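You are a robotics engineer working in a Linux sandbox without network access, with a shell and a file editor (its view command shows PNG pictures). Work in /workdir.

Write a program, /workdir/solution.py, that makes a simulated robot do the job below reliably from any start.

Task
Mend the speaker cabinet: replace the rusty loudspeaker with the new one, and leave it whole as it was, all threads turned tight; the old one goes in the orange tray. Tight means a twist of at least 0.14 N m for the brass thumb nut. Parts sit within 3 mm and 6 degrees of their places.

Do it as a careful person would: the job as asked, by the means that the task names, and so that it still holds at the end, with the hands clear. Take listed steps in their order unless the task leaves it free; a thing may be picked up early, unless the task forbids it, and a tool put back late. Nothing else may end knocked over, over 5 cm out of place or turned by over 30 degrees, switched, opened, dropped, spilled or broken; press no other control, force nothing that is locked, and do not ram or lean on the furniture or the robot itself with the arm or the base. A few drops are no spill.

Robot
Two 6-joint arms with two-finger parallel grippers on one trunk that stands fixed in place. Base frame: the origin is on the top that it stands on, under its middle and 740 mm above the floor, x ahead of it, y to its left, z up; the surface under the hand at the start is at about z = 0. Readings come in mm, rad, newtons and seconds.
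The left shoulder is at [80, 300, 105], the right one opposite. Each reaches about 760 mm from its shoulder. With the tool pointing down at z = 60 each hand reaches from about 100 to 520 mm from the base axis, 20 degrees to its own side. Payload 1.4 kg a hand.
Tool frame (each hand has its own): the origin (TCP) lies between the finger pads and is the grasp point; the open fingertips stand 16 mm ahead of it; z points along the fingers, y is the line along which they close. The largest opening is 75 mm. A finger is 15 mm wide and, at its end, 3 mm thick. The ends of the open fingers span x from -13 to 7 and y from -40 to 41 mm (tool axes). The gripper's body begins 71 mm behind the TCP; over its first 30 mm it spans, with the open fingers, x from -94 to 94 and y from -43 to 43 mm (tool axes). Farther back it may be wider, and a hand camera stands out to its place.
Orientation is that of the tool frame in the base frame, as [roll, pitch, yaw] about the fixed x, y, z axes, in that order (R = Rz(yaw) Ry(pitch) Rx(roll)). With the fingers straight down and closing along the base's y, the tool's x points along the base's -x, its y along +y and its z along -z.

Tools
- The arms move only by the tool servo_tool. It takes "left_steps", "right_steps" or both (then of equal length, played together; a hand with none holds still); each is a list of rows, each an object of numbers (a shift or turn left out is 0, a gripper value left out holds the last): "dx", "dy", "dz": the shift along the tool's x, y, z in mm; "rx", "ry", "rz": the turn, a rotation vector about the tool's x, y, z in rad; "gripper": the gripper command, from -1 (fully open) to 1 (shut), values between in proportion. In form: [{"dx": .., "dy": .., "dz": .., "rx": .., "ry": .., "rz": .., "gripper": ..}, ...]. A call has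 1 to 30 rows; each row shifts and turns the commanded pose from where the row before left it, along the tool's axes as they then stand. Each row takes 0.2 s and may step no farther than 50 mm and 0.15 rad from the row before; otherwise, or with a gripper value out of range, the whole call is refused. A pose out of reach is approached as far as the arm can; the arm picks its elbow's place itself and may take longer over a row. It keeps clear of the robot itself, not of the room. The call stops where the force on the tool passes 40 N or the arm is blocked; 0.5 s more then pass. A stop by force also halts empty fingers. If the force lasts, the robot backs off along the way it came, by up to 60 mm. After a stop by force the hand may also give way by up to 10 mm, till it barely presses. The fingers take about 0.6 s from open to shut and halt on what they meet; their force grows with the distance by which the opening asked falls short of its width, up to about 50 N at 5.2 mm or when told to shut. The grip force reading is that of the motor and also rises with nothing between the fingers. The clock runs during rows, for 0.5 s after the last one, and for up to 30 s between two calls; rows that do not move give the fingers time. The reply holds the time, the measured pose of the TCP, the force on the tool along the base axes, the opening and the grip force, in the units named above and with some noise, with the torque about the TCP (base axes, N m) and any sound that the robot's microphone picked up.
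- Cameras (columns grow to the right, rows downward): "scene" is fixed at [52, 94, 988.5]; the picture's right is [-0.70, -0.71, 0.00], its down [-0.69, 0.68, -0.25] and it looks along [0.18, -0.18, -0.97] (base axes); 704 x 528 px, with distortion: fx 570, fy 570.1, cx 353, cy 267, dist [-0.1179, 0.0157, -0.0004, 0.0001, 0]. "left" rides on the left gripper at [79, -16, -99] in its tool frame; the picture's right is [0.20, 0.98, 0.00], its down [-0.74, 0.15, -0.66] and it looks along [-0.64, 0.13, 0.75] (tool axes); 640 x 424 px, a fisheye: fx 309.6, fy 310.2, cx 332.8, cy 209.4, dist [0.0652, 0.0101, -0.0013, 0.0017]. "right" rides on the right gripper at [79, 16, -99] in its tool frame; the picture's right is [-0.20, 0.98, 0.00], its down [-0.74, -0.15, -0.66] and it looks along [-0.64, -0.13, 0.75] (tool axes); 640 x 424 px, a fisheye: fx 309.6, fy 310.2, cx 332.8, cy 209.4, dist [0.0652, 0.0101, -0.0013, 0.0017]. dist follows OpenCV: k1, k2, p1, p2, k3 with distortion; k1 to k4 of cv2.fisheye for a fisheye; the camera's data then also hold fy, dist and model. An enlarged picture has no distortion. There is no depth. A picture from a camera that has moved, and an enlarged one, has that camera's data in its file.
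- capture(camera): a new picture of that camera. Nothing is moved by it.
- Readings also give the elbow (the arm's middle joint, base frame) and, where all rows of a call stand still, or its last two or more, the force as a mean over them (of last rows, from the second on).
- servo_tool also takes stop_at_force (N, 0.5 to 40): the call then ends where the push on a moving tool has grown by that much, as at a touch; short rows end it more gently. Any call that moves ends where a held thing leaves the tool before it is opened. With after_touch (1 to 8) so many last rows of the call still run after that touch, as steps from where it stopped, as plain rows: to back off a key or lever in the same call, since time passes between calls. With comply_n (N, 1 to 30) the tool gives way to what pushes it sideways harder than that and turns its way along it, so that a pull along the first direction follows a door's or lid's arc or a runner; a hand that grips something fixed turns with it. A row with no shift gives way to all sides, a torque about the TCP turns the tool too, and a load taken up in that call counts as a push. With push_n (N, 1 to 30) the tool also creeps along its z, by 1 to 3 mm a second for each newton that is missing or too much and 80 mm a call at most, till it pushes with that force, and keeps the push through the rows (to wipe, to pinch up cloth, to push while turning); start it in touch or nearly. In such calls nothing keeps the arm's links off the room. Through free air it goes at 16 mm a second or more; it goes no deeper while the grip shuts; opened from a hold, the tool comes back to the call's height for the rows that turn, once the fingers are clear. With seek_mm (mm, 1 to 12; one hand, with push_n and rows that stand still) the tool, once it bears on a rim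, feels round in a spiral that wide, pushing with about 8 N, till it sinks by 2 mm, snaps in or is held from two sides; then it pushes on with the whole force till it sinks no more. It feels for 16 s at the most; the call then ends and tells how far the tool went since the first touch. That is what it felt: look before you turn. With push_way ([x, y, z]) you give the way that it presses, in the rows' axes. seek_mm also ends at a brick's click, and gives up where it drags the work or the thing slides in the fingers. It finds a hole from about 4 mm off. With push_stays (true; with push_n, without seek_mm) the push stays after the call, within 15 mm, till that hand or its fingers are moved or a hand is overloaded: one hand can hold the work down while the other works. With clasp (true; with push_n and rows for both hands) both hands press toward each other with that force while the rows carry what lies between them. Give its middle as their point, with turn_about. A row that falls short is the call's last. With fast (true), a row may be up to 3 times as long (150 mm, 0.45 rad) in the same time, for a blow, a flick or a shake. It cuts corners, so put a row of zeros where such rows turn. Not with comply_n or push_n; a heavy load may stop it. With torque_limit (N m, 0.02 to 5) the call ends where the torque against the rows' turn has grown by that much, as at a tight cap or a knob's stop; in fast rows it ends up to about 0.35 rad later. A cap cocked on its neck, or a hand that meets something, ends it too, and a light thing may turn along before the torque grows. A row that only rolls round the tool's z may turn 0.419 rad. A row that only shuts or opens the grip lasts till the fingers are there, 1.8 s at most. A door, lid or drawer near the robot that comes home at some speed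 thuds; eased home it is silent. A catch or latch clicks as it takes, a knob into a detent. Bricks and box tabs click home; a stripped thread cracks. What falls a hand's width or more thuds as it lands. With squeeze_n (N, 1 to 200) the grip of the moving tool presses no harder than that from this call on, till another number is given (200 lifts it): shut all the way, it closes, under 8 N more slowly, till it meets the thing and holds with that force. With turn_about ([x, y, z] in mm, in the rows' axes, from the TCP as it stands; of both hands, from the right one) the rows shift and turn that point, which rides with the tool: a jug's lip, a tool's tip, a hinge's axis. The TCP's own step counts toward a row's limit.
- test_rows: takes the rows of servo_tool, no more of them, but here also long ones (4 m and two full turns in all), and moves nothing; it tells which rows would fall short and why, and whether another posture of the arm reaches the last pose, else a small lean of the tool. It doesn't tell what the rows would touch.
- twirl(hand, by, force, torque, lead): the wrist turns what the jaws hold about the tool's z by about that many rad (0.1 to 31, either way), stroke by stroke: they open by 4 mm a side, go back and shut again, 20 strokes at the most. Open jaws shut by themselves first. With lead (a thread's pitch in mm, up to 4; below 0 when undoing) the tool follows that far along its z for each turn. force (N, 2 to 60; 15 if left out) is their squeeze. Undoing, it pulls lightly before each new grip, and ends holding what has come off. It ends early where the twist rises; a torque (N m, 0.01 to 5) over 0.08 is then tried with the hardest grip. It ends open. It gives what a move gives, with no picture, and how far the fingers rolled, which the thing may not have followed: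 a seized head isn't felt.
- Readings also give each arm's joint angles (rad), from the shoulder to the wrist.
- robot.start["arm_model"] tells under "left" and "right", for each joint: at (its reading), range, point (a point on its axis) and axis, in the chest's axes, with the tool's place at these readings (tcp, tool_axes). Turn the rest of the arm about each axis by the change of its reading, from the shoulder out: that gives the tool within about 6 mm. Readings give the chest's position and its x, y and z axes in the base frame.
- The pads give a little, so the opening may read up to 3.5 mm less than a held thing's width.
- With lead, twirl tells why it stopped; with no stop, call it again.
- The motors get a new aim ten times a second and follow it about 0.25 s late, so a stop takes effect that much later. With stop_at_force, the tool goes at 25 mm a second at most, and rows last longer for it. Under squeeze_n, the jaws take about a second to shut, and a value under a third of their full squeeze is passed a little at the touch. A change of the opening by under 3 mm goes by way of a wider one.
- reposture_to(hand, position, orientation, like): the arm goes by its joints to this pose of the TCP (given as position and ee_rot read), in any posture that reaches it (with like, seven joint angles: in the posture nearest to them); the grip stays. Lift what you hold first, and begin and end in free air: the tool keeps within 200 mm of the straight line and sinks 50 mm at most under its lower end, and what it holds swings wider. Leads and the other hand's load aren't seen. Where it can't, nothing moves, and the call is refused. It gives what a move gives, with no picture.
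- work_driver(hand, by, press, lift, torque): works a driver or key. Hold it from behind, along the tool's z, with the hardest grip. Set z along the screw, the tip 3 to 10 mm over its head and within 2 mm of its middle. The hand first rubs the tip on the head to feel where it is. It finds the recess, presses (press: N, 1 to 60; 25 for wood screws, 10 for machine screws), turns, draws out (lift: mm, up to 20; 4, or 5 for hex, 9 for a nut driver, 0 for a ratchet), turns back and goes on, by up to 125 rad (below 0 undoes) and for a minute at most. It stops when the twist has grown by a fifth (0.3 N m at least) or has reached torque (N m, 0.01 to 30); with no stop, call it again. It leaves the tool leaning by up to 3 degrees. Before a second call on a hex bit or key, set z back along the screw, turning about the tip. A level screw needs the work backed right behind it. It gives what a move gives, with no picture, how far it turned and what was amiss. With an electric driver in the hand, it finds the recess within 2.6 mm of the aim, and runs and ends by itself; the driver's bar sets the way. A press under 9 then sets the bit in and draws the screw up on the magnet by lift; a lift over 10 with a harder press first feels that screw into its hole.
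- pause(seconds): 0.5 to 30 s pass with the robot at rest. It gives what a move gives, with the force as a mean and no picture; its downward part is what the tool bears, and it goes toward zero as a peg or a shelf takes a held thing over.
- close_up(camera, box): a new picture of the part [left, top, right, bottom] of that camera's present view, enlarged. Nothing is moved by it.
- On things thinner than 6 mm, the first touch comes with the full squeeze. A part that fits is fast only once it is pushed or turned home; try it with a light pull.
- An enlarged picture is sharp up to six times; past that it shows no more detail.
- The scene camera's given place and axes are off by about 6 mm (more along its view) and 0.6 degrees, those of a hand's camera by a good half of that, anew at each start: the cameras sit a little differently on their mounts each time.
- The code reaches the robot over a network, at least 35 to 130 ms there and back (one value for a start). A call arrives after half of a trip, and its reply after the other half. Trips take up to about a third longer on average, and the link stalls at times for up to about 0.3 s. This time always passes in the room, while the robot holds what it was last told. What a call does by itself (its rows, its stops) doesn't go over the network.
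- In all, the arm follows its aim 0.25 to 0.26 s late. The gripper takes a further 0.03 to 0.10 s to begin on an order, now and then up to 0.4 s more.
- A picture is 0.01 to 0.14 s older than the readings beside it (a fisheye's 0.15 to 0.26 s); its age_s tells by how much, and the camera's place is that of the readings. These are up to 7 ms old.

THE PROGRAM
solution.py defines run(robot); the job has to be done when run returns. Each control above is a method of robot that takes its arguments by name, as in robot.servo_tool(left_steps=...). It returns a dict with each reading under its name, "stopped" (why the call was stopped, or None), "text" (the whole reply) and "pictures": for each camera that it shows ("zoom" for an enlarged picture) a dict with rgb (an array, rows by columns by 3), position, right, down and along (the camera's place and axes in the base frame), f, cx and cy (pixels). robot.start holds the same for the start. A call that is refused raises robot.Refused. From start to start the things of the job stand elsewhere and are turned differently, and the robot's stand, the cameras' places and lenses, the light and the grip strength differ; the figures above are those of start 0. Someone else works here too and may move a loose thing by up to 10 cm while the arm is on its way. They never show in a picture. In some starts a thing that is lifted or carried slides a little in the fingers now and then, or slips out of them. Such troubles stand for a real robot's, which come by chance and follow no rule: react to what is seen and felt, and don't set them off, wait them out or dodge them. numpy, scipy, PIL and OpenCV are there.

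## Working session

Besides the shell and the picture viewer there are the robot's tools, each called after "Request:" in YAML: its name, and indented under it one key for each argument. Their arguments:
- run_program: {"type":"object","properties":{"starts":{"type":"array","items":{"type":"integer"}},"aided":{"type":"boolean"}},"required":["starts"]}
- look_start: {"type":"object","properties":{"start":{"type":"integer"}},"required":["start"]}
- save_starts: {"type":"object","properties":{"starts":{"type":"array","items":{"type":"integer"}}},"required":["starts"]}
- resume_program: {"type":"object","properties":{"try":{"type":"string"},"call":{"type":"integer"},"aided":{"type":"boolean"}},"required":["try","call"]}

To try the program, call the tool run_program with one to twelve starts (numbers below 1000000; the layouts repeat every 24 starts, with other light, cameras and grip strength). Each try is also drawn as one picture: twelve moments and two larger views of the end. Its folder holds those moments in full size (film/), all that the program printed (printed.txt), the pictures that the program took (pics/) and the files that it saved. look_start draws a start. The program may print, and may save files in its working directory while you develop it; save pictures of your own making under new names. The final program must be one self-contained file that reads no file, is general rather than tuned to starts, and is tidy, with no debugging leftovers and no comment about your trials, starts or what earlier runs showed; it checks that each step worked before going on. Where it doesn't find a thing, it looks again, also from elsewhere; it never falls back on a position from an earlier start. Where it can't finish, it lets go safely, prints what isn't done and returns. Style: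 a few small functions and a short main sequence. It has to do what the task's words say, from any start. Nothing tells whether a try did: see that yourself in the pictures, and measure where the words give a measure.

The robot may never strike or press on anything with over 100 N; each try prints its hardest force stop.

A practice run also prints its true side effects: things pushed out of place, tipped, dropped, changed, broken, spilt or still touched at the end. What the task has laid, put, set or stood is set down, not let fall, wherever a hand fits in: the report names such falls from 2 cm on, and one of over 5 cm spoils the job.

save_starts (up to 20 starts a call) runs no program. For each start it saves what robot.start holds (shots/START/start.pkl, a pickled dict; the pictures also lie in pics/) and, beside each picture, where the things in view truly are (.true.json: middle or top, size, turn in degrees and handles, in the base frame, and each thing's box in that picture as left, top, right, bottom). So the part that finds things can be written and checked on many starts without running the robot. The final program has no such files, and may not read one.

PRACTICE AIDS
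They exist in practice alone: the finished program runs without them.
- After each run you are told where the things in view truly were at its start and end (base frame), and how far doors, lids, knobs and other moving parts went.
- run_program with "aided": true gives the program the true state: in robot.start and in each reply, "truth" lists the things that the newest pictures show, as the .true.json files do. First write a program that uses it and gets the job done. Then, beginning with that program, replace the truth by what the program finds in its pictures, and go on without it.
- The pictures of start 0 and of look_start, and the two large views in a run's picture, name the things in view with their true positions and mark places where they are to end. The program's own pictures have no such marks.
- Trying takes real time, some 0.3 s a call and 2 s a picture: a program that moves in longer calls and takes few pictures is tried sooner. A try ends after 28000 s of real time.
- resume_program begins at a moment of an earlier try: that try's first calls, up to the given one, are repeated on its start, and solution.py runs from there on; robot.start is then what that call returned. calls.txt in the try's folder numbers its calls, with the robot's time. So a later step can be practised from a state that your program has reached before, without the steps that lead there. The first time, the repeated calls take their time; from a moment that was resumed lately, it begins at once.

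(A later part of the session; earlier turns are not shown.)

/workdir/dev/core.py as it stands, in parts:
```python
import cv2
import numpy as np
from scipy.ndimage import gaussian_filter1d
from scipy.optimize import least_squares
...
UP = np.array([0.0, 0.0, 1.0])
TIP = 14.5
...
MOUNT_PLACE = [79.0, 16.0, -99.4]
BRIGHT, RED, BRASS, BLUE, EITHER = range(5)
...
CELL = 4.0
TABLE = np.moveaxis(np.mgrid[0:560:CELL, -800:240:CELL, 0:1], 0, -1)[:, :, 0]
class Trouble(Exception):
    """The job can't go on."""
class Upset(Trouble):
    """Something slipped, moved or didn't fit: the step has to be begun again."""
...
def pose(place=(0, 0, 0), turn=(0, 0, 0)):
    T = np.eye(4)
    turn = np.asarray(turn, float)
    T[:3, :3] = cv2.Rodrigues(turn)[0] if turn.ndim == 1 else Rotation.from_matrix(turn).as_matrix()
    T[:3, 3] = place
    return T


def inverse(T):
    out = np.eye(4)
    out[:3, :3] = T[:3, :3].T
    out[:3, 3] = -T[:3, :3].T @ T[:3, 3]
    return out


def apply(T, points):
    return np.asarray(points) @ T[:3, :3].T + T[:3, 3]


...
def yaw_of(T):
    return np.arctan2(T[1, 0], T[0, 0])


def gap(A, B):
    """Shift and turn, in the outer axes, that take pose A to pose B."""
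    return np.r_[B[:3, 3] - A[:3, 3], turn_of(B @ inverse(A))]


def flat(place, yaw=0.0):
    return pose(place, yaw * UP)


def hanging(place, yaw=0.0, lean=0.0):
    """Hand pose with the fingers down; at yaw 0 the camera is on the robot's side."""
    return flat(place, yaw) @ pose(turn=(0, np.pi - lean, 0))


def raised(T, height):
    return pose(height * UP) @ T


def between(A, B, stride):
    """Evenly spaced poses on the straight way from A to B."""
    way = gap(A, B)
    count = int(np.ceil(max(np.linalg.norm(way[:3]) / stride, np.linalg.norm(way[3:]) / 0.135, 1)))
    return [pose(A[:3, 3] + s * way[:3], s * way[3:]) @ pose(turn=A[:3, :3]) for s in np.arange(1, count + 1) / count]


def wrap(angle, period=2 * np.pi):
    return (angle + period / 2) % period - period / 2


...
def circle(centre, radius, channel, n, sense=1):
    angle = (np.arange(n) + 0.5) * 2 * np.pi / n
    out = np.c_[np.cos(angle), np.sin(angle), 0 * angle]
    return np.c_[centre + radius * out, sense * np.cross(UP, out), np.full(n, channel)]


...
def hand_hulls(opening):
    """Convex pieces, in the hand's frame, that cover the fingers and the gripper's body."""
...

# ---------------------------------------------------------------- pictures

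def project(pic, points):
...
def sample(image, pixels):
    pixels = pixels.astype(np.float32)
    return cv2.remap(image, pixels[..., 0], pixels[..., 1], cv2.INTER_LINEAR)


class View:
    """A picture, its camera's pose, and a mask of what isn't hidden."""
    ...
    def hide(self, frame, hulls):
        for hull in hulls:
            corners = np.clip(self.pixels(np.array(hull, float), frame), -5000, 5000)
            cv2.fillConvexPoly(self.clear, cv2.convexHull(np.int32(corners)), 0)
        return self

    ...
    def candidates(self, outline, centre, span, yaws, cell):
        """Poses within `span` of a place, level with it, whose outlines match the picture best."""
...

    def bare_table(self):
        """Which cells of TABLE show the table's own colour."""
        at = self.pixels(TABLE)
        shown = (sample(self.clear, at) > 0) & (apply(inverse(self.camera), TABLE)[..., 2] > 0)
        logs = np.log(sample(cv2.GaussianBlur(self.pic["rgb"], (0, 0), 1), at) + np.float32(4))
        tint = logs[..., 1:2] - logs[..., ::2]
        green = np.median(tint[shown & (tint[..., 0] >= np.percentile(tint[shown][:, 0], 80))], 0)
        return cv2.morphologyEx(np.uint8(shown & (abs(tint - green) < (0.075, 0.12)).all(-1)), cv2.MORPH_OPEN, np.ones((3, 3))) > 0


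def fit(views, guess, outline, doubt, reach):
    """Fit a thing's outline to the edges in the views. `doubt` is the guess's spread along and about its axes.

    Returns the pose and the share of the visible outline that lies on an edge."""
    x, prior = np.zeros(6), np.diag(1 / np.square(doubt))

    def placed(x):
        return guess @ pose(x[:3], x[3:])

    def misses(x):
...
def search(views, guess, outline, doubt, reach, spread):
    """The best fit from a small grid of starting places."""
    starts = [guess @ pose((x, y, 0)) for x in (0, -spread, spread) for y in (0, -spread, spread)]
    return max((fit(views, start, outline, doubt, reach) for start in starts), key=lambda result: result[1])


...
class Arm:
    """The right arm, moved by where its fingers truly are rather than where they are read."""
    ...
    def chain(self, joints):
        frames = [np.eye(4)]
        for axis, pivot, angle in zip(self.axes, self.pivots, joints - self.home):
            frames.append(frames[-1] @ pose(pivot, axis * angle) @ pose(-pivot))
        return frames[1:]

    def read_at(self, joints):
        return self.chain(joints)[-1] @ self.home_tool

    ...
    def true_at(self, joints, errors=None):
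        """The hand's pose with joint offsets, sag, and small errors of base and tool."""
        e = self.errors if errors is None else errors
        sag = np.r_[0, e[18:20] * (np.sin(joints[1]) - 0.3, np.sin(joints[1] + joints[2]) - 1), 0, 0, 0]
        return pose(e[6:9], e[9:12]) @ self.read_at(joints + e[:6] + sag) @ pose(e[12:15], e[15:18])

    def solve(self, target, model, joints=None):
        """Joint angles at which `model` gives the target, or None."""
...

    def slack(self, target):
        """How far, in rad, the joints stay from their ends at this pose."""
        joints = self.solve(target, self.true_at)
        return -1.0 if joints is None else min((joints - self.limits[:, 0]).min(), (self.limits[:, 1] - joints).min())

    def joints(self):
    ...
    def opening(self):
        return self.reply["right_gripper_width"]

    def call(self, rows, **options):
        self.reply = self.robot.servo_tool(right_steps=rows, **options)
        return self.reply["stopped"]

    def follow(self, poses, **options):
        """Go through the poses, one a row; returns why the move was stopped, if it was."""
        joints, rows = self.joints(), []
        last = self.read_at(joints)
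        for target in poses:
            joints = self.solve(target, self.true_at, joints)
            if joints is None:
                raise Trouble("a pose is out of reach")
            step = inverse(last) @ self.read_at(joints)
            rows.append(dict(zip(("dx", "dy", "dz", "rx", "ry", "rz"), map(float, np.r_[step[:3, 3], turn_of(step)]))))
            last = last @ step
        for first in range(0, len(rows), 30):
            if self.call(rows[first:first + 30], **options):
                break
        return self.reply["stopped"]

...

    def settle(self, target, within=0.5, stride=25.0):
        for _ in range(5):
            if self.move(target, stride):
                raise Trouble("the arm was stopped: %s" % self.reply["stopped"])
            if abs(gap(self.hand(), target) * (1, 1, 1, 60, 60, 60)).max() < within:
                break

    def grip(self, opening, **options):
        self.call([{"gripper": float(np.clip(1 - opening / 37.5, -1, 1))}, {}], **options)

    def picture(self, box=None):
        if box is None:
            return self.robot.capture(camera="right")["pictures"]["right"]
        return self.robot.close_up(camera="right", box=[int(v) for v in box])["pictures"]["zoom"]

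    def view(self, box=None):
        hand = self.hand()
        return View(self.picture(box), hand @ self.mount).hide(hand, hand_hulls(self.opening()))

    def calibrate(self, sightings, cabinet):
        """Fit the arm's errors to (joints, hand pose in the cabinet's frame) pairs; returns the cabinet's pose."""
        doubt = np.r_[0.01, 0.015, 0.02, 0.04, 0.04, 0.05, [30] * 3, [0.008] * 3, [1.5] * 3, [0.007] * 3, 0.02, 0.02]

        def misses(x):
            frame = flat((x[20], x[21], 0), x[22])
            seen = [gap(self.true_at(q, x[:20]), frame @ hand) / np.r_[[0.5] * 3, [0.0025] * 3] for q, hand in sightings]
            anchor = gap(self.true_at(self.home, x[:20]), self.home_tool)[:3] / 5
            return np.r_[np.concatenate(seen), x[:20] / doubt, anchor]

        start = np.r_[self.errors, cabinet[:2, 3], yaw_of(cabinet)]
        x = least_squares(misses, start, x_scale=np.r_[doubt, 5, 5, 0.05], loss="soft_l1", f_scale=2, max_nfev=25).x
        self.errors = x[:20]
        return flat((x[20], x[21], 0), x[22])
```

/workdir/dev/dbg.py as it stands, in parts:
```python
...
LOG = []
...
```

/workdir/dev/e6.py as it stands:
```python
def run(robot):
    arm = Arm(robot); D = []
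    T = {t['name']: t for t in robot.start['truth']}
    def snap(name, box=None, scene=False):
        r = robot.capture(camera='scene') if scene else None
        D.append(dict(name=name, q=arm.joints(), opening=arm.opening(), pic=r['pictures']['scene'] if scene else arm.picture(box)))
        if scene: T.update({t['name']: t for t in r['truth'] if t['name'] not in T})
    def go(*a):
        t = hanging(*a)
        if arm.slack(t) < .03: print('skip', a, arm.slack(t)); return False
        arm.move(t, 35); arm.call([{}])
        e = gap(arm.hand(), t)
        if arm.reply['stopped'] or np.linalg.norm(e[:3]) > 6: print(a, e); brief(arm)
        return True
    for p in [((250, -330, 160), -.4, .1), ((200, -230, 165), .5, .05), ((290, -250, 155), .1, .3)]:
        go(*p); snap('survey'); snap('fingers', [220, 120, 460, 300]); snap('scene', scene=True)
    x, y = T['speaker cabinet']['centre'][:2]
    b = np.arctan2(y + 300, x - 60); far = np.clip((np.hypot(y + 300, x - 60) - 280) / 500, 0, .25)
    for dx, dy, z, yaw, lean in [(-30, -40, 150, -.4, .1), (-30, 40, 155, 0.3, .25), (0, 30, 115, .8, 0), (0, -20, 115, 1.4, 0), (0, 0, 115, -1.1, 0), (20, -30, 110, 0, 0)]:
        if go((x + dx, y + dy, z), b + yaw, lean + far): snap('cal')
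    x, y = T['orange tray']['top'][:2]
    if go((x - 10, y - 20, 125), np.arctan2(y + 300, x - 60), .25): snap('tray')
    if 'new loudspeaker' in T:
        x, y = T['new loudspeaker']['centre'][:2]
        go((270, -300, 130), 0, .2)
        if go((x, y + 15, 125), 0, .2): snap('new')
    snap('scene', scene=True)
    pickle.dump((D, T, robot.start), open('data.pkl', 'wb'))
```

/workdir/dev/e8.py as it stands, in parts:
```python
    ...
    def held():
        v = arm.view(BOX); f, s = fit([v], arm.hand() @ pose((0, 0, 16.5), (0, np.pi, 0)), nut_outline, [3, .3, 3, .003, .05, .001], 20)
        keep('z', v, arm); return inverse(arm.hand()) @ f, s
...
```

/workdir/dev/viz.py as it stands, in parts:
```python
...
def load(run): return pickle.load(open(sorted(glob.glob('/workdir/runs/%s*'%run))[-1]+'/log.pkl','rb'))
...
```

```bash
cd /workdir/dev && cp core.py core_v1.py && python3 - <<'EOF'
s=open('core.py').read()
s=s.replace('''import cv2
import numpy as np
''','''"""Swap the loudspeaker of a speaker cabinet with the right arm, guided by its hand camera."""
from dataclasses import dataclass
from typing import Callable

import cv2
import numpy as np
''')
s=s.replace('''    def bare_table(self):
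        """Which cells of TABLE show the table's own colour."""
        at = self.pixels(TABLE)
        shown = (sample(self.clear, at) > 0) & (apply(inverse(self.camera), TABLE)[..., 2] > 0)
        logs = np.log(sample(cv2.GaussianBlur(self.pic["rgb"], (0, 0), 1), at) + np.float32(4))
        tint = logs[..., 1:2] - logs[..., ::2]
        green = np.median(tint[shown & (tint[..., 0] >= np.percentile(tint[shown][:, 0], 80))], 0)
        return cv2.morphologyEx(np.uint8(shown & (abs(tint - green) < (0.075, 0.12)).all(-1)), cv2.MORPH_OPEN, np.ones((3, 3))) > 0


def fit(views, guess, outline, doubt, reach):
    """Fit a thing's outline to the edges in the views. `doubt` is the guess's spread along and about its axes.

    Returns the pose and the share of the visible outline that lies on an edge."""
    x, prior = np.zeros(6), np.diag(1 / np.square(doubt))

    def placed(x):
        return guess @ pose(x[:3], x[3:])
''','''    def tints(self):
        """The tint of each cell of TABLE, and which cells are in view."""
        at = self.pixels(TABLE)
        logs = np.log(sample(cv2.GaussianBlur(self.pic["rgb"], (0, 0), 1), at) + np.float32(4))
        return logs[..., 1:2] - logs[..., ::2], (sample(self.clear, at) > 0) & (apply(inverse(self.camera), TABLE)[..., 2] > 0)

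    def spoke_turn(self, frame):
        """How far a speaker's six spokes are turned from its frame's x."""
        ring = circle((0, 0, 12), 33, BRIGHT, 120)[:, :3]
        facing = np.maximum(ring[:, :2] @ apply(inverse(frame), self.camera[:3, 3])[:2], 0)
        light = np.log(sample(self.channels, self.pixels(ring, frame)[None])[0, :, BRIGHT] + 10)
        spoke = facing * (light > np.mean(np.percentile(light[facing > 0], (15, 75))))
        return np.angle(spoke @ (ring[:, 0] + 1j * ring[:, 1]) ** 6) / 6


def fit(views, guess, outline, doubt, reach, axes=np.eye(4)):
    """Fit a thing's outline to the edges in the views. `doubt` is the guess's spread along and about `axes`.

    Returns the pose and the share of the visible outline that lies on an edge."""
    x, prior = np.zeros(6), np.diag(1 / np.square(doubt))

    def placed(x):
        return guess @ axes @ pose(x[:3], x[3:]) @ inverse(axes)
''')
s=s.replace('''    def slack(self, target):
        """How far, in rad, the joints stay from their ends at this pose."""
        joints = self.solve(target, self.true_at)
        return -1.0 if joints is None else min((joints - self.limits[:, 0]).min(), (self.limits[:, 1] - joints).min())
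''','''    def posture(self, target, joints):
        """Joint angles for a pose; where the wrist can't bend far enough, the hand leans instead."""
        for _ in range(4):
            joints = self.solve(target, self.true_at, joints)
            if joints is None:
                raise Trouble("a pose is out of reach")
            excess = joints[3] - (self.limits[3, 1] - 0.015)
            if excess < 0.001:
                break
            axis = self.chain(joints)[3][:3, :3] @ self.axes[3]
            target = pose(target[:3, 3], -excess * axis) @ pose(turn=target[:3, :3])
        return joints

    def slack(self, joints):
        return min((joints - self.limits[:, 0]).min(), (self.limits[:, 1] - joints).min())

    def arc(self, start, end, stride=25.0, turn=0.13, lead=1.0):
        """Poses on the way round the arm's base; with `lead` under 1 the hand turns early, over 1 late."""
        def polar(T):
            bearing = self.bearing(T[:, 3])
            tilt = (flat((0, 0, 0), -bearing) @ T @ hanging((0, 0, 0)))[:3, :3]
            return np.r_[bearing, np.hypot(*(T[:2, 3] - self.pivots[0, :2])), T[2, 3], Rotation.from_matrix(tilt).as_euler("ZYX")]

        def along(share):
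            state = a + (b - a) * np.repeat([share, share ** lead if lead >= 1 else 1 - (1 - share) ** (1 / lead)], 3)
            tilt = pose((state[1], 0, state[2]), Rotation.from_euler("ZYX", state[3:]).as_matrix())
            return flat((*self.pivots[0, :2], 0), state[0]) @ tilt @ hanging((0, 0, 0))

        a, b = polar(start), polar(end)
        length = np.linalg.norm((b - a)[:3] * (max(a[1], b[1]), 1, 1))
        angle = abs(b[0] - a[0]) + np.linalg.norm((b - a)[3:]) * max(lead, 1 / lead)
        count = int(max(length / stride, angle / turn)) + 1
        return [along(k / count) for k in range(1, count + 1)]
''')
s=s.replace('''            joints = self.solve(target, self.true_at, joints)
            if joints is None:
                raise Trouble("a pose is out of reach")
            step = inverse(last)''','''            joints = self.posture(target, joints)
            step = inverse(last)''')
a=s.index('    def settle('); b=s.index('    def grip(')
s=s[:a]+s[b:]
s=s.replace('''    def call(self, rows''','''    def push(self):
        return self.reply["right_force"][2]

    def twist(self):
        return self.reply["right_moment"][2]

    def call(self, rows''')
s=s.replace('''    def view(self, box=None):
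        hand = self.hand()
        return View(self.picture(box), hand @ self.mount).hide(hand, hand_hulls(self.opening()))
''','''    def view(self, pic, joints):
        hand = self.true_at(joints)
        return View(pic, hand @ self.mount).hide(hand, hand_hulls(self.opening()))
''')
s=s.replace('''"""Fit the arm's errors to (joints, hand pose in the cabinet's frame) pairs; returns the cabinet's pose."""''','''"""Fit the arm's errors to (joints, hand pose in the cabinet's frame) pairs.

        Returns the cabinet's pose and the largest miss in mm."""''')
s=s.replace('''        self.errors = x[:20]
        return flat((x[20], x[21], 0), x[22])
''','''        self.errors, cabinet = x[:20], flat((x[20], x[21], 0), x[22])
        return cabinet, max(np.linalg.norm(gap(self.true_at(q), cabinet @ hand)[:3]) for q, hand in sightings)
''')
open('core.py','w').write(s)
EOF
cat > job.py <<'EOF'


# ---------------------------------------------------------------- things

@dataclass(eq=False)
class Thing:
    name: str
    outline: Callable
    half: tuple             # its footprint is a box of these half sides,
    radius: float           # widened all round by this
    height: float
    yaws: np.ndarray        # the turns, and
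    cell: float             # the grid, on which it is searched for
    sure: float             # the fit score at which it counts as seen
    contact: float = 0      # the pads take it at this height,
    depth: float = 0        # this far ahead of the TCP
    width: float = 0
    pose: np.ndarray = None

    def distance(self, points):
        local = apply(inverse(self.pose), points)[..., :2]
        return np.linalg.norm(np.maximum(abs(local) - self.half, 0), axis=-1) - self.radius

    def covers(self, frame):
        return self.pose is not None and self.distance(frame[:3, 3]) <= 0

    def hull(self):
        rim = circle((0, 0, 0), 1, BRIGHT, 16)[:, :3]
        rim = (self.radius + 2) * rim + np.sign(rim) * (*self.half, 0)
        return np.vstack([rim, rim + self.height * UP])

    def grasps(self, lean):
        yaws = (0, np.pi) if any(self.half) else np.arange(16) * np.pi / 8
        return [hanging(self.contact * UP, yaw, lean) @ pose((0, 0, -self.depth)) for yaw in yaws]


@dataclass
class Place:
    base: Thing             # what the place belongs to; None for the table
    poses: list             # equally good poses in the base's frame
    entry: float            # the height over them at which a thing is still clear
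    aim: float              # how well it must be lined up there
    within: float           # how near it must end

    def frame(self):
        return np.eye(4) if self.base is None else self.base.pose


def turned(place, count):
    return [flat(place, 2 * np.pi * k / count) for k in range(count)]


def level(frame, height=None):
    return flat((*frame[:2, 3], frame[2, 3] if height is None else height), yaw_of(frame))


FLOOR, BAR_SEAT, NUT_SEAT, THREAD_END, TRAY_FLOOR = 12.1, 49.3, 58.3, 64.3, 4.0
STUDS = (-60.0, 60.0)
CLEAR = 84.0
MIDDLE = np.array([250.0, -250.0])
WRIST = np.array([(524, y, z) for y in (-327, -269) for z in (269, 327)])
SURVEY = [((250, -330, 160), -0.4, 0.1), ((200, -230, 165), 0.5, 0.05), ((290, -250, 155), 0.1, 0.3)]
ROUND = [((-30, -40, 150), -0.4, 0.1), ((-30, 40, 155), 0.3, 0.25), ((0, 30, 115), 0.8, 0),
         ((0, -20, 115), 1.4, 0), ((0, 0, 115), -1.1, 0), ((20, -30, 110), 0, 0)]


# ---------------------------------------------------------------- looking about

class Bench:
    """What is known of the table and the things on it, and how the hand gets about among them."""

    def __init__(self, robot):
        self.arm = Arm(robot)
        self.cabinet = Thing("cabinet", cabinet_outline, (105, 75), 0, 71, np.arange(0, 6.28, 0.075), 4, 0.5)
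        self.tray = Thing("tray", tray_outline, (64, 80), 0, 25, np.arange(0, 3.14, 0.08), 4, 0.6)
        self.bar = Thing("clamp bar", bar_outline, (71, 10), 0, 9, np.arange(0, 3.14, 0.06), 2, 0.55, 6, 11.5, 20)
        self.nuts = [Thing("thumb nut", nut_outline, (0, 0), 11, 13, np.zeros(1), 1.5, 0.55, 8.4, 9.1, 21.5) for _ in STUDS]
        self.rusty = Thing("rusty loudspeaker", speaker_outline, (0, 0), 46, 38, np.zeros(1), 2.5, 0.42, 28.5, 8.5, 43.5)
        self.new = Thing("new loudspeaker", new_speaker_outline, (0, 0), 46, 38, np.zeros(1), 2.5, 0.45, 28.5, 8.5, 43.5)
        self.things = [self.cabinet, self.tray, self.bar, self.rusty, self.new, *self.nuts]
        self.held = self.hold = self.green = None
        self.bare, self.wall = np.zeros(TABLE.shape[:2], bool), -np.inf

    def others(self, thing=None):
        return [t for t in self.things if t.pose is not None and t is not thing and t is not self.held]

    def floor(self, frame):
        return FLOOR if self.cabinet.covers(frame) else TRAY_FLOOR if self.tray.covers(frame) else 0.0

    def view(self):
        view = self.arm.view(self.arm.picture(), self.arm.joints())
        return view.hide(self.arm.hand() @ self.hold, [self.held.hull()]) if self.held else view

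    def map_table(self, view):
        """Note the bare table in a view; returns the cells in view that aren't bare."""
        tint, shown = view.tints()
        bare = shown & (abs(tint - self.green) < (0.075, 0.12)).all(-1)
        self.bare |= cv2.morphologyEx(np.uint8(bare), cv2.MORPH_OPEN, np.ones((3, 3))) > 0
        self.wall = TABLE[0, self.bare.sum(0) >= 8, 1].min(initial=MIDDLE[1])
        return shown & ~bare

    def shift(self, thing, frame):
        """Give a thing a new pose; what lies in it goes along."""
        if thing in (self.cabinet, self.tray):
            for part in [t for t in self.others(thing) if thing.covers(t.pose)]:
                part.pose = frame @ inverse(thing.pose) @ part.pose
        thing.pose = frame

    def possible(self, thing, frame):
        """Whether a sighting can be this thing rather than one whose place is known."""
        holder = thing in (self.cabinet, self.tray)
        for other in self.others(thing):
            alike = other.radius == thing.radius and other.half == thing.half
            if other.covers(frame) and (alike or other is self.cabinet and (holder or frame[2, 3] < FLOOR / 2)):
                return False
        return frame[2, 3] < 8 or self.cabinet.covers(frame)

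    def spot(self, thing, view, span=130):
        """Whether the thing shows in the view, where it was or round about; it then gets its pose."""
        def fitted(guess):
            tilt, turn = (0.02 if thing is self.cabinet else 0.005), (0.05 if any(thing.half) else 1e-4)
            frame, score = fit([view], guess, thing.outline, [5, 5, 2.5, tilt, tilt, turn], 14 if thing.cell > 2 else 9)
            return frame, score * self.possible(thing, frame)

        last = flat((*self.arm.hand()[:2, 3], 0)) if thing.pose is None else thing.pose
        rest = self.rest(thing, last)
        frame, score = fitted(level(last, rest))
        if score < thing.sure + 0.12 and span:
            for height in {rest, 0.0} if thing in (self.cabinet, self.tray) else {rest, 0.0, FLOOR}:
                found = view.candidates(thing.outline, level(last, height)[:3, 3], span, yaw_of(last) + wrap(thing.yaws, np.pi * 2), thing.cell)
                frame, score = max([(frame, score)] + [fitted(guess) for guess, merit in found if merit > 0.55], key=lambda r: r[1])
        if score < thing.sure:
            return False
        if thing is self.new:
            frame = frame @ flat((0, 0, 0), view.spoke_turn(frame))
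        if thing in (self.bar, self.tray) and np.cos(yaw_of(frame) - yaw_of(last)) < 0:
            frame = frame @ flat((0, 0, 0), np.pi)
        self.shift(thing, frame)
        return True

    def rest(self, thing, frame):
        """The height at which a thing near this pose would rest."""
        if thing in (self.cabinet, self.tray):
            return 0.0
        levels = [self.floor(frame)] + [BAR_SEAT, NUT_SEAT, THREAD_END] * self.cabinet.covers(frame)
        return min(levels, key=lambda height: abs(height - frame[2, 3]))

    def see(self, thing):
        """Look at a thing from here; returns how far it has moved."""
        before = thing.pose
        if not self.spot(thing, self.view()):
            raise Upset("the %s isn't where it was" % thing.name)
        return np.linalg.norm(gap(before, thing.pose)[:2])

    def lookouts(self, thing):
        """Hand poses to look for a thing from: over its last place, round that, then over the whole table."""
        spots = []
        if thing.pose is not None:
            spots = [(thing.pose[:2, 3] + shift, 140 if any(shift) else 115) for shift in ((0, 0), (-70, 70), (-70, -70), (60, 70), (60, -70))]
        spots += [(self.arm.pivots[0, :2] + r * np.array([np.cos(b), np.sin(b)]), 150) for r in (220, 330) for b in (-0.4, -1, 0.3, 0.9)]
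        for place, height in spots:
            for pull in np.arange(0, 1, 0.1):
                at = place + pull * (MIDDLE - place)
                target = hanging((*at, height), self.arm.bearing(at), 0.15)
                if self.room(target, 75) > 8:
                    yield target
                    break

    def find(self, thing):
        self.arm.grip(75)
        for target in self.lookouts(thing):
            self.travel(target)
            view = self.view()
            self.map_table(view)
            if thing is not self.cabinet and self.cabinet.distance(target[:3, 3]) < 20:
                self.spot(self.cabinet, view, 0)
            if self.spot(thing, view, 260 if thing.pose is None else 150):
                return
        raise Trouble("the %s wasn't found" % thing.name)

    def room(self, hand, opening, thing=None):
        """How far, in mm, a hand pose keeps from the joints' ends, the wall, the robot and the things."""
        arm = self.arm
        joints = arm.solve(hand, arm.true_at)
        if joints is None:
            return -100.0
        body = [(-94, y, z) for y in (-43, 43) for z in (-71, -101)] + [(96, 16, -99), (79, 33, -99), (79, -1, -99), (83, 16, -82)]
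        for side in (-1, 1):
            body += [(x, side * (opening / 2 + y), z) for x, y, z in ((6, 4, TIP), (-5, 4, TIP), (-26, 5, -5), (8, 9, -20), (10, 21, -71))]
        points = np.vstack([apply(hand, body), apply(hand @ inverse(arm.read_at(joints)) @ arm.chain(joints)[3], WRIST)])
        gaps = [300 * arm.slack(joints), points[:, 1].min() - self.wall, np.hypot(*points[:, :2].T).min() - 50,
                np.maximum(np.hypot(*(points[:, :2] - arm.pivots[0, :2]).T) - 55, points[:, 2] - 160).min()]
        if not self.cabinet.covers(hand):
            gaps += [np.maximum(t.distance(points), points[:, 2] - t.height - t.pose[2, 3]).min() for t in self.others(thing) if not t.covers(hand)]
        return min(*gaps, 25) - 2 * abs(joints[5])

    def go(self, poses, **options):
        stopped = self.arm.follow(poses, **options)
        if self.held and self.arm.opening() < self.held.width - 6:
            lost, self.held = self.held, None
            frame = self.arm.hand() @ self.hold
            if np.linalg.norm(gap(lost.pose, frame)[:2]) > 10:
                lost.pose = level(frame, self.floor(frame))
            raise Upset("the %s slipped out of the fingers" % lost.name)
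        return stopped

    def move(self, target, stride=25.0, **options):
        return self.go(between(self.arm.hand(), target, stride), **options)

    def clear(self, hand):
        """The pose straight above at which the hand and its load pass over everything."""
        lowest = apply(hand @ self.hold, self.held.hull())[:, 2].min() if self.held else hand[2, 3] - TIP - 2
        return raised(hand, max(CLEAR - lowest, 0))

    def travel(self, target):
        """Go up, round the base and down to a pose at a clear height."""
        arm, target = self.arm, self.clear(target)
        start = self.clear(arm.hand())
        lead = max((1, 0.4, 2.5), key=lambda lead: min(10, *(self.room(p, arm.opening()) for p in arm.arc(start, target, 60, 0.5, lead))))
        if self.go(between(arm.hand(), start, 15) + arm.arc(start, target, lead=lead) + [target]):
            raise Upset("the arm was stopped on its way")

    def survey(self):
        """Learn how the hand camera sits and how the arm errs, with the cabinet as the gauge; map the table."""
        arm, cabinet, shots, zooms = self.arm, self.cabinet, [], []
        for stand in SURVEY:
            self.travel(hanging(*stand))
            shots.append((arm.picture(), arm.joints()))
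            zooms.append(View(arm.picture([220, 120, 460, 300]), arm.mount))
        hand, _ = search([View(pic, arm.mount) for pic, _ in shots], np.eye(4), finger_outline, [4, 4, 4, 0.004, 0.004, 0.004], 14, 4)
        hand, score = fit(zooms, hand, finger_outline, [2, 2, 2, 0.002, 0.002, 0.002], 6)
        if score < 0.5:
            raise Upset("the fingers don't show clearly")
        arm.mount = inverse(hand) @ arm.mount
        found = [fit([view], guess, cabinet_outline, [15, 15, 15, 0.06, 0.06, 0.08], 20) for view in (arm.view(*shot) for shot in shots)
                 for guess, _ in view.candidates(cabinet_outline, np.r_[MIDDLE + (60, 0), 0], 240, cabinet.yaws, cabinet.cell)[:2]]
        frame, score = max(found, key=lambda result: result[1])
        if score < 0.45:
            raise Upset("the cabinet doesn't show")
        centre, sightings = level(frame, 0)[:3, 3], []
        far = np.clip((np.hypot(*(centre - arm.pivots[0])[:2]) - 280) / 500, 0, 0.25)
        for shift, yaw, lean in ROUND:
            self.travel(hanging(centre + shift, arm.bearing(centre) + yaw, lean + far))
            shots.append((arm.picture(), arm.joints()))
            view = arm.view(*shots[-1])
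            seen, score = max((search([view], guess, cabinet_outline, [15, 15, 15, 0.06, 0.06, 0.08], 28, 10)
                               for guess in (frame, frame @ flat((0, 0, 0), np.pi))[:1 if sightings else 2]), key=lambda result: result[1])
            if score > 0.55:
                frame = seen
                sightings.append((arm.joints(), inverse(seen) @ arm.hand()))
        if len(sightings) < 5:
            raise Upset("the cabinet doesn't show clearly")
        frame, miss = arm.calibrate(sightings, frame)
        if miss > 3:
            raise Upset("the sightings of the cabinet disagree")
        cabinet.pose, self.rusty.pose, self.bar.pose = frame, raised(frame, FLOOR), raised(frame, BAR_SEAT)
        for nut, x in zip(self.nuts, STUDS):
            nut.pose = frame @ flat((x, 0, NUT_SEAT))
        views = [arm.view(*shot) for shot in shots]
        tint = np.vstack([tint[shown] for tint, shown in (view.tints() for view in views[:3])])
        self.green = np.median(tint[tint[:, 0] >= np.percentile(tint[:, 0], 80)], 0)
        for view in views:
            self.map_table(view)
        self.find(self.new)
        self.find(self.tray)

    def parking(self, thing):
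        """A free place on the table, near the cabinet and within easy reach."""
        free = cv2.morphologyEx(np.uint8(self.bare), cv2.MORPH_CLOSE, np.ones((3, 3))) > 0
        for other in self.others(thing):
            free &= other.distance(TABLE) > 0
        clearance = CELL * cv2.distanceTransform(np.pad(np.uint8(free), 1), cv2.DIST_L2, 5)[1:-1, 1:-1]
        reach = np.hypot(*np.moveaxis(TABLE[..., :2] - self.arm.pivots[0, :2], -1, 0))
        cost = 0.04 * np.hypot(*np.moveaxis(TABLE[..., :2] - self.cabinet.pose[:2, 3], -1, 0)) + 0.4 * np.maximum(abs(reach - 260) - 85, 0)
        cost += np.maximum(self.wall + 125 - TABLE[..., 1], 0) + np.maximum(170 - np.hypot(TABLE[..., 0], TABLE[..., 1]), 0)
        options = []
        for yaw in yaw_of(self.cabinet.pose) + np.array([0, -0.5, 0.5, -1, 1, 1.57] if any(thing.half) else [0]):
            spine = np.outer(np.linspace(-1, 1, 7), (np.cos(yaw), np.sin(yaw))) * thing.half[0] / CELL
            least = np.min([np.roll(clearance, np.int32(np.round(step)), (0, 1)) for step in spine], 0) - thing.radius - thing.half[1]
            merit = np.where(least > 12, np.minimum(least, 38) - cost, -np.inf)
            options.append((merit.max(), flat(TABLE[np.unravel_index(merit.argmax(), merit.shape)], yaw)))
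        merit, frame = max(options, key=lambda option: option[0])
        if merit < -60:
            raise Trouble("there is no free place for the %s" % thing.name)
        return Place(None, [frame @ turn for turn in turned((0, 0, 0), 1 if any(thing.half) else 8)], 8, 2.5, 15)


# ---------------------------------------------------------------- handling

def line_up(bench, anchor, relative, within):
    """Bring the hand to a pose in a thing's frame, moving and looking in turn."""
    for _ in range(8):
        bench.move(level(anchor.pose) @ relative, 10)
        if bench.see(anchor) > 6:
            raise Upset("the %s has moved" % anchor.name)
        miss = gap(bench.arm.hand(), level(anchor.pose) @ relative)
        if np.linalg.norm(miss[:3] * (1, 1, 0.5)) < within:
            return
    if np.linalg.norm(miss[:3]) > within + 2:
        raise Upset("the hand doesn't get to the %s" % anchor.name)


def choose_grasp(bench, thing, place):
    """The grasp with the most room, both where the thing is and where it goes."""
    def room(hand):
        return min(bench.room(hand, thing.width + 16, thing), bench.room(bench.clear(hand), thing.width + 16) + 10)

    plans = []
    for lean in (0, 0.1, 0.2, 0.3, 0.42, 0.55):
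        rooms = [(room(level(thing.pose) @ grasp), grasp) for grasp in thing.grasps(lean)]
        for here, grasp in sorted(rooms, key=lambda pair: -pair[0])[:2]:
            there = max(room(place.frame() @ goal @ grasp) for goal in place.poses)
            plans.append((min(here, there, 15) + 0.01 * here - 15 * lean, grasp))
        if max(merit for merit, _ in plans) > 13 - 15 * lean:
            break
    merit, grasp = max(plans, key=lambda plan: plan[0])
    if merit < -15:
        raise Trouble("there is no room to take the %s" % thing.name)
    return grasp


def pick(bench, thing, grasp):
    arm = bench.arm
    arm.grip(thing.width + 18)
    bench.travel(level(thing.pose) @ grasp)
    if bench.see(thing) > 10:
        raise Upset("the %s has moved" % thing.name)
    line_up(bench, thing, raised(grasp, thing.height + 7), 2)
    line_up(bench, thing, grasp, 1)
    hold = inverse(arm.hand()) @ level(thing.pose)
    arm.grip(0, squeeze_n=45)
    if abs(arm.opening() - thing.width + 0.5) > 3:
        raise Upset("the %s isn't well between the fingers" % thing.name)
    bench.held, bench.hold = thing, pose((0, -hold[1, 3] - thing.contact * hold[1, 2], 0)) @ hold
    if bench.move(raised(arm.hand(), 24), 4, stop_at_force=14):
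        bench.held = None
        raise Upset("the %s doesn't come up" % thing.name)


def check_hold(bench):
    """Look how the thing sits in the fingers; returns how far it has slid."""
    arm, thing, hand = bench.arm, bench.held, bench.arm.hand()
    outline = thing.outline(apply(inverse(bench.hold), arm.mount[:3, 3]))[:, :3]
    pixels = project(arm.robot.start["pictures"]["right"], apply(inverse(arm.mount) @ bench.hold, outline))
    box = np.clip(np.r_[pixels.min(0) - 65, pixels.max(0) + 65], 0, (640, 424) * 2)
    view = arm.view(arm.picture(box), arm.joints())
    axes = inverse(bench.hold) @ pose((0, 0, thing.depth))
    best, most = None, 0
    for x, z, tilt in [(0, 0, 0), (0, 4, 0), (4, 0, 0), (-4, 0, 0), (0, 0, 0.15), (0, 0, -0.15), (0, 8, 0), (0, 0, 0.35), (0, 0, -0.35)]:
        guess = hand @ bench.hold @ axes @ pose((x, 0, z), (0, tilt, 0)) @ inverse(axes)
        frame, score = fit([view], guess, thing.outline, [3, 0.3, 3, 0.003, 0.06, 0.006], 20, axes)
        if score > most:
            best, most = inverse(hand) @ frame, score
        if most > thing.sure + 0.15:
            break
    if most < thing.sure - 0.1:
        raise Upset("the %s doesn't show in the fingers" % thing.name)
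    before, bench.hold = bench.hold, best
    return np.linalg.norm(gap(before, best)[:3])


def lower(bench, target):
    """Go down toward a pose in small steps until the load is taken off the hand."""
    arm, pushes = bench.arm, []
    for height in np.arange(arm.hand()[2, 3] - target[2, 3] - 3, -10, -3):
        bench.move(raised(target, height), 2.5)
        pushes.append(arm.push())
        if arm.hand()[2, 3] - target[2, 3] - height > 5.5 or pushes[-1] > min(np.median(pushes), 2) + 6.5:
            return


def let_go(bench):
    arm, thing = bench.arm, bench.held
    thing.pose, bench.held = level(arm.hand() @ bench.hold), None
    arm.move(raised(arm.hand(), 1))
    arm.grip(thing.width + 14)
    arm.move(raised(arm.hand(), thing.height + 10), 8)


def put(bench, place):
    """Carry the held thing to a place and set it down there."""
    arm, thing = bench.arm, bench.held
    bench.move(bench.clear(arm.hand()), 10)
    check_hold(bench)
    goal = max(place.poses, key=lambda goal: bench.room(place.frame() @ goal @ inverse(bench.hold), thing.width + 14))
    bench.travel(place.frame() @ goal @ inverse(bench.hold))
    if place.base is None:
        thing.pose = goal
        taken = bench.map_table(bench.view()) & (thing.distance(TABLE) < 10)
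        if taken.sum() > 12:
            bench.bare &= thing.distance(TABLE) > 10
            raise Upset("the place for the %s is taken" % thing.name)
    elif bench.see(place.base) > 10:
        bench.travel(place.frame() @ goal @ inverse(bench.hold))
    for x, y in [(0, 0), (0, 0), (1.2, 0), (-1.2, 0), (0, 1.2), (0, -1.2)]:
        check_hold(bench)
        relative = goal @ pose((x, y, 0)) @ inverse(bench.hold)
        if place.base is None:
            bench.move(raised(relative, place.entry + 6), 15)
        else:
            line_up(bench, place.base, raised(relative, max(place.entry, 76 - goal[2, 3]) + 3), 2)
            line_up(bench, place.base, raised(relative, place.entry), place.aim)
        lower(bench, level(place.frame()) @ relative)
        if place.base is not None:
            bench.see(place.base)
        if gap(place.frame() @ relative, arm.hand())[2] < min(place.within, 6):
            return let_go(bench)
        bench.move(raised(arm.hand(), place.entry + 3), 5)
    raise Upset("the %s doesn't go into its place" % thing.name)


def arrived(thing, place):
    return np.linalg.norm(gap(place.frame() @ place.poses[0], thing.pose)[:3] * (1, 1, 0.7)) < place.within


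def bring(bench, thing, place):
    """Take a thing to a place and see that it is there."""
    if bench.held is not thing:
        bench.find(thing)
        if arrived(thing, place):
            return
        pick(bench, thing, choose_grasp(bench, thing, place))
    put(bench, place)
    if place.base is not None:
        bench.see(place.base)
    bench.see(thing)
    if not arrived(thing, place):
        raise Upset("the %s hasn't stayed in its place" % thing.name)


def park(bench, thing):
    bring(bench, thing, bench.parking(thing))


# ---------------------------------------------------------------- the thumb nuts

SWEEP = 1.4


def on_stud(bench, x, height, angle):
    """The hand's pose, in the cabinet's frame, for a nut at this height; `angle` counts from the arm's bearing."""
    frame = bench.cabinet.pose
    return hanging((x, 0, height + 17.5), bench.arm.bearing(apply(frame, (x, 0, 0))) - yaw_of(frame) + angle)


def nut_height(bench, nut, x):
    """See the cabinet and the nut on its stud; returns how high the nut stands."""
    view = bench.view()
    if not bench.spot(bench.cabinet, view):
        raise Upset("the cabinet isn't where it was")
    frame = bench.cabinet.pose
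    guess = frame @ flat((x, 0, (inverse(frame) @ nut.pose)[2, 3]))
    found, score = fit([view], guess, nut_outline, [0.6, 0.6, 3, 0.003, 0.003, 1e-4], 9)
    if score < nut.sure - 0.1:
        raise Upset("the thumb nut doesn't show on its stud")
    nut.pose = found
    return (inverse(frame) @ found)[2, 3]


def take_nut(bench, nut, x, angle, squeeze):
    """Swing the open hand round to an angle and grip the nut there; returns the nut's height."""
    arm, cabinet = bench.arm, bench.cabinet
    height = (inverse(cabinet.pose) @ nut.pose)[2, 3]
    arm.grip(34)
    if np.linalg.norm(gap(arm.hand(), nut.pose)[:3]) > 22:
        bench.travel(cabinet.pose @ on_stud(bench, x, height, angle))
        line_up(bench, cabinet, on_stud(bench, x, height + 22, angle), 1.5)
    target = level(cabinet.pose) @ on_stud(bench, x, height, angle)
    arm.follow(arm.arc(arm.hand(), target, 8, 0.35), fast=True)
    height = nut_height(bench, nut, x)
    for _ in range(4):
        target = level(cabinet.pose) @ on_stud(bench, x, height, angle)
        if np.linalg.norm(gap(arm.hand(), target)[:3] * (1, 1, 0.6)) < 0.9:
            break
        arm.move(target)
    arm.grip(0, squeeze_n=squeeze)
    if abs(arm.opening() - nut.width + 0.5) > 3:
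        raise Upset("the thumb nut isn't well between the fingers")
    return height


def stroke(bench, x, start, end, rise, **options):
    arm, frame = bench.arm, level(bench.cabinet.pose)
    height = (inverse(frame) @ arm.hand())[2, 3] - 17.5
    return arm.follow(arm.arc(frame @ on_stud(bench, x, height, start), frame @ on_stud(bench, x, height + rise, end), 8, 0.28), fast=True, **options)


def unscrew(bench, nut, x):
    """Turn a nut until it stands at the thread's end, and a turn more."""
    spare = 3
    for count in range(30):
        height = take_nut(bench, nut, x, -SWEEP, 50 if count % 4 == 0 else 30)
        stroke(bench, x, -SWEEP, SWEEP, 2.5)
        spare -= height > THREAD_END - 1
        if spare == 0:
            bench.arm.grip(34)
            return
    raise Upset("a thumb nut doesn't come undone")


def tighten(bench, nut, x):
    """Turn on slowly, reading the twist; returns the most that the nut bore beyond the wrist's own drag."""
    arm, twists = bench.arm, []
    take_nut(bench, nut, x, SWEEP, 50)
    frame = level(bench.cabinet.pose)
    height = (inverse(frame) @ arm.hand())[2, 3] - 17.5
    for angle in SWEEP - 0.05 * np.arange(1, 26):
        arm.move(frame @ on_stud(bench, x, height, angle))
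        twists.append(arm.twist())
        if np.mean(twists[-3:]) > 0.33 and len(twists) > 2:
            break
    return np.convolve(twists, np.ones(3) / 3).max()


def screw_down(bench, nut, x):
    for count in range(30):
        height = take_nut(bench, nut, x, SWEEP, 30)
        if count > 6 and height > THREAD_END - 1:
            break
        if stroke(bench, x, SWEEP, -SWEEP, -1.5, torque_limit=0.12) and height < NUT_SEAT + 2:
            if tighten(bench, nut, x) > 0.25:
                bench.arm.grip(34)
                return
    park(bench, nut)
    raise Upset("a thumb nut doesn't run down its thread")


def over_stud(bench, nut, x):
    return np.linalg.norm(gap(bench.cabinet.pose @ flat((x, 0, 62)), nut.pose)[:3] * (1, 1, 0.4)) < 5


def take_off(bench, nut, x):
    if bench.held is not nut:
        bench.find(nut)
        if over_stud(bench, nut, x):
            unscrew(bench, nut, x)
    park(bench, nut)


def put_on(bench, nut, x):
    if bench.held is not nut:
        bench.find(nut)
    if bench.held is nut or not over_stud(bench, nut, x):
        bring(bench, nut, Place(bench.cabinet, turned((x, 0, THREAD_END), 8), 9.5, 0.5, 3))
    screw_down(bench, nut, x)


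# ---------------------------------------------------------------- the job

def persist(bench, step, *args):
    """Do a step, beginning it again after each upset."""
    for attempt in range(8):
        try:
            if bench.held and attempt % 3 == 0:
                park(bench, bench.held)
            return step(bench, *args)
        except Upset as upset:
            print("Starting over:", upset)
            if not bench.held:
                bench.arm.grip(max(bench.arm.opening() + 14, 60))
    raise Trouble("it failed again and again")


def withdraw(bench):
    if bench.held:
        persist(bench, park, bench.held)
    bench.arm.grip(75)
    bench.travel(hanging((*MIDDLE, 150), 0, 0.1))


def run(robot):
    bench = Bench(robot)
    cabinet, nuts = bench.cabinet, list(zip(bench.nuts, STUDS))
    steps = [("look the table over", Bench.survey),
             *[("take off a thumb nut", take_off, *pair) for pair in nuts],
             ("take off the clamp bar", park, bench.bar),
             ("put the rusty loudspeaker in the tray", bring, bench.rusty, Place(bench.tray, turned(TRAY_FLOOR * UP, 8), 10, 2.5, 14)),
             ("seat the new loudspeaker", bring, bench.new, Place(cabinet, turned(FLOOR * UP, 6), 9, 0.8, 2.5)),
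             ("put the clamp bar on", bring, bench.bar, Place(cabinet, turned(BAR_SEAT * UP, 1), 24.5, 0.6, 2.5)),
             *[("screw a thumb nut tight", put_on, *pair) for pair in nuts]]
    try:
        while steps:
            persist(bench, *steps[0][1:])
            steps.pop(0)
    except (Trouble, robot.Refused) as trouble:
        print("Stopped: %s. Not done: %s." % (trouble, "; ".join(step[0] for step in steps)))
    withdraw(bench)
EOF
cat > hook.py <<'EOF'


# ================================================================ DEV ONLY
import pickle, sys, time, functools, traceback
np.set_printoptions(precision=2, suppress=True, linewidth=220)
OUT = open('trace.txt', 'w'); LOG = []; STATE = {}; DEPTH = [0]; NPIC = [0]
def say(*a):
    r = STATE['bench'].arm.reply if 'bench' in STATE else {'t': 0}
    print('%6.1f %4d' % (r['t'], STATE.get('n', 0)), ' ' * DEPTH[0], *a, file=OUT, flush=True)
def short(a):
    if isinstance(a, Thing): return a.name.split()[0 if 'loud' in a.name else -1]
    if isinstance(a, (float, np.floating)): return round(float(a), 2)
    if isinstance(a, (int, str, bool)) or a is None: return a
    if isinstance(a, np.ndarray) and a.shape == (4, 4): return np.round(np.r_[a[:3, 3], np.degrees(yaw_of(a))], 1)
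    if isinstance(a, Place): return 'Place%s' % short(a.poses[0])
    return ''
def traced(f, enter=True, extra=None):
    @functools.wraps(f)
    def g(*a, **k):
        if enter: say('>', f.__name__, *[short(x) for x in a[1:]])
        DEPTH[0] += 1
        try: r = f(*a, **k)
        except Exception as e:
            DEPTH[0] -= 1; say('!', f.__name__, e); raise
        DEPTH[0] -= 1
        if extra or not enter: say('<', f.__name__, *[short(x) for x in a[1:]], '=', short(r), extra(*a, r=r, **k) if extra else '')
        return r
    return g
def true_of(thing):
    T = [t for t in STATE.get('truth', []) if thing.name in t['name'] and 'centre' in t]
    if not T or thing.pose is None: return ''
    t = min(T, key=lambda t: np.hypot(*(thing.pose[:2, 3] - t['centre'][:2])))
    return 'true %s %s tilt %s' % (t['centre'], t['yaw'], t['tilt'])
_fit = fit; FITS = []
def fit(views, guess, outline, *a, **k):
    f, s = _fit(views, guess, outline, *a, **k); FITS.append((outline.__name__, f, s))
    if len(views) == 1 and 'id' in views[0].pic: LOG.append(dict(id=views[0].pic['id'], camera=views[0].camera, hand=views[0].camera @ inverse(STATE['bench'].arm.mount), opening=STATE['bench'].arm.opening(), outline=outline.__name__, guess=guess, frame=f, score=s))
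    return f, s
def scores():
    s = [round(float(f[2]), 2) for f in FITS]; FITS.clear(); return s[:12]
def force(b): r = b.arm.reply; return 'F %s Mz %s w %s %s' % (r['right_force'], r['right_moment'][2], r['right_gripper_width'], (r['stopped'] or '')[:70])
class Spy:
    def __init__(self, robot): self.r = robot; self.start = robot.start; self.Refused = robot.Refused
    def __getattr__(self, n):
        def call(**k):
            r = getattr(self.r, n)(**k); STATE['n'] = STATE.get('n', 0) + 1
            if 'truth' in r and r['truth']: STATE['truth'] = r['truth']
            for p in r.get('pictures', {}).values(): p['id'] = STATE['n']
            if n == 'servo_tool':
                extra = [l for l in r['text'].split('\n') if not l.startswith(('left', 'right_', 'chest', 't:', 'right joints allow'))]
                if extra and 'torque grew' not in extra[0]: say('*', extra, r['right_force'])
                STATE['fmax'] = max(STATE.get('fmax', 0), np.linalg.norm(r['right_force']))
            return r
        return call
_init = Bench.__init__
def init(self, robot): _init(self, robot); STATE['bench'] = self
Bench.__init__ = init
Bench.spot = traced(Bench.spot, False, lambda b, t, *a, r: '%s %s %s' % (scores(), short(t.pose), true_of(t)))
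Bench.find = traced(Bench.find); Bench.survey = traced(Bench.survey, True, lambda b, r: 'wall %s green %s' % (b.wall, b.green))
Bench.travel = traced(Bench.travel, False, lambda b, t, r: '%s %s' % (gap(b.arm.hand(), b.clear(t))[:3], scores() if b.green is None else ''))
Arm.calibrate = traced(Arm.calibrate, False, lambda a, *x, r: '%s %s %s miss %.2f mount %s %s' % (np.degrees(a.errors[:6]), a.errors[6:9], short(r[0]), r[1], a.mount[:3, 3] - MOUNT_PLACE, scores()))
Bench.parking = traced(Bench.parking, False)
line_up = traced(line_up, False, lambda b, an, rel, w, r: gap(b.arm.hand(), level(an.pose) @ rel) * [1, 1, 1, 57, 57, 57])
choose_grasp = traced(choose_grasp, False, lambda b, t, p, r: 'lean %.2f room %.0f' % (np.arccos(-r[2, 2]), b.room(level(t.pose) @ r, t.width + 16, t)))
check_hold = traced(check_hold, False, lambda b, r: '%s %s tilt %s' % (scores(), b.hold[:3, 3], np.degrees(b.hold[:2, 2])))
pick = traced(pick, True, lambda b, *a, r: force(b)); put = traced(put); let_go = traced(let_go)
_lower = lower
def lower(bench, target):
    L = []; m = bench.move
    def mv(t, *a, **k): m(t, *a, **k); L.append('%s%s' % (np.round(gap(target, bench.arm.hand())[:3], 1), bench.arm.push()))
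    bench.move = mv
    try: _lower(bench, target)
    finally: del bench.move; say('lower', *L)
take_nut = traced(take_nut, False, lambda b, n, x, a, s, r: '%s %s %s %s' % (scores(), (inverse(b.cabinet.pose) @ b.arm.hand())[:3, 3], short(b.cabinet.pose), true_of(n)))
stroke = traced(stroke, False, lambda b, *a, r, **k: force(b))
_tighten = tighten
def tighten(bench, nut, x):
    L = []; t = bench.arm.twist
    bench.arm.twist = lambda: (L.append(t()), L[-1])[1]
    try: return _tighten(bench, nut, x)
    finally: del bench.arm.twist; say('tighten', L)
_persist = persist
def persist(bench, step, *a):
    say('=====', step.__name__, *[short(x) for x in a]); SNAP.append((STATE.get('n', 0), step.__name__, snapshot(bench)))
    return _persist(bench, step, *a)
SNAP = []
def snapshot(b): return dict(errors=b.arm.errors, mount=b.arm.mount, poses=[t.pose for t in b.things], bare=b.bare.copy(), wall=b.wall, green=b.green)
_spot = Bench.spot
def spot(self, thing, view, *a):
    quiet = sys._getframe(1).f_code.co_name == 'nut_height'
    return (_spot.__wrapped__ if quiet else _spot)(self, thing, view, *a)
Bench.spot = spot
_run = run
def run(robot):
    t0 = time.time()
    try: _run(Spy(robot))
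    except Exception: say(traceback.format_exc()); print(traceback.format_exc()[-600:])
    finally:
        say('end fmax', STATE.get('fmax'), 'real', round(time.time() - t0), 'cpu', round(time.process_time()))
        pickle.dump((LOG, SNAP), open('fits.pkl', 'wb'))
EOF
./mk core.py job.py hook.py; cat > t11.py <<'EOF'
import sys; sys.path.insert(0,'/workdir')
exec(open('core.py').read()+open('job.py').read())
import pickle
class R: pass
r=R(); r.start=pickle.load(open('/workdir/shots/4/start.pkl','rb'))
np.set_printoptions(precision=2,suppress=True,linewidth=200)
b=Bench(r); arm=b.arm
for t in [hanging((500,-200,76),.2), hanging((520,-200,110),.2,0)]:
    q=arm.posture(t,None); print(q, gap(t,arm.true_at(q)))
A=arm.hand(); B=hanging((200,-500,100),-2,.2)
for lead in (1,.4,2.5):
    P=arm.arc(A,B,lead=lead); print(len(P),gap(P[-1],B), max(np.linalg.norm(gap(a,c)[3:]) for a,c in zip([A]+P,P)), max(np.linalg.norm(gap(a,c)[:3]) for a,c in zip([A]+P,P)))
print(r.start['pictures']['right'].keys())
EOF
python3 t11.py
```

```text
Traceback (most recent call last):
  File "/workdir/dev/t11.py", line 9, in <module>
    q=arm.posture(t,None); print(q, gap(t,arm.true_at(q)))
  File "<string>", line 391, in posture
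Trouble: a pose is out of reach
```

```bash
cd /workdir/dev && cat > t11.py <<'EOF'
import sys; sys.path.insert(0,'/workdir')
exec(open('core.py').read()+open('job.py').read())
import pickle
class R: pass
r=R(); r.start=pickle.load(open('/workdir/shots/4/start.pkl','rb'))
np.set_printoptions(precision=2,suppress=True,linewidth=200)
b=Bench(r); arm=b.arm
for rr in (380,400,420,430,440,450,460,470):
    print(rr,[arm.solve(hanging((60+rr,-300,z),0),arm.true_at) for z in (76,110)])
A=arm.hand(); B=hanging((200,-500,100),-2,.2)
for lead in (1,.4,2.5):
    P=arm.arc(A,B,lead=lead); print(len(P),gap(P[-1],B), max(np.linalg.norm(gap(a,c)[3:]) for a,c in zip([A]+P,P)), max(np.linalg.norm(gap(a,c)[:3]) for a,c in zip([A]+P,P)))
print(r.start['pictures']['right'].keys())
EOF
python3 t11.py
```

```text
380 [array([-0.  ,  0.61,  1.22,  1.31,  1.57, -0.  ]), array([-0.  ,  0.62,  1.07,  1.45,  1.57, -0.  ])]
400 [array([-0.  ,  0.71,  1.06,  1.37,  1.57, -0.  ]), array([-0.  ,  0.73,  0.88,  1.53,  1.57, -0.  ])]
420 [array([-0.  ,  0.82,  0.86,  1.46,  1.57, -0.  ]), array([-0.  ,  0.88,  0.62,  1.64,  1.57, -0.  ])]
430 [array([-0.  ,  0.89,  0.73,  1.51,  1.57, -0.  ]), array([-0.  ,  1.04,  0.31,  1.79,  1.57, -0.  ])]
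440 [array([-0.  ,  0.99,  0.56,  1.6 ,  1.57, -0.  ]), None]
450 [None, None]
460 [None, None]
470 [None, None]
16 [ 0.  0.  0.  0. -0.  0.] 0.12606975864801043 21.254951883605255
28 [ 0.  0.  0.  0. -0.  0.] 0.12600548077675933 12.189143481881
28 [ 0.  0.  0.  0. -0.  0.] 0.12610484568213337 12.189143481881
dict_keys(['position', 'right', 'down', 'along', 'f', 'cx', 'cy', 'fy', 'dist', 'model', 'age_s', 'rgb'])
```

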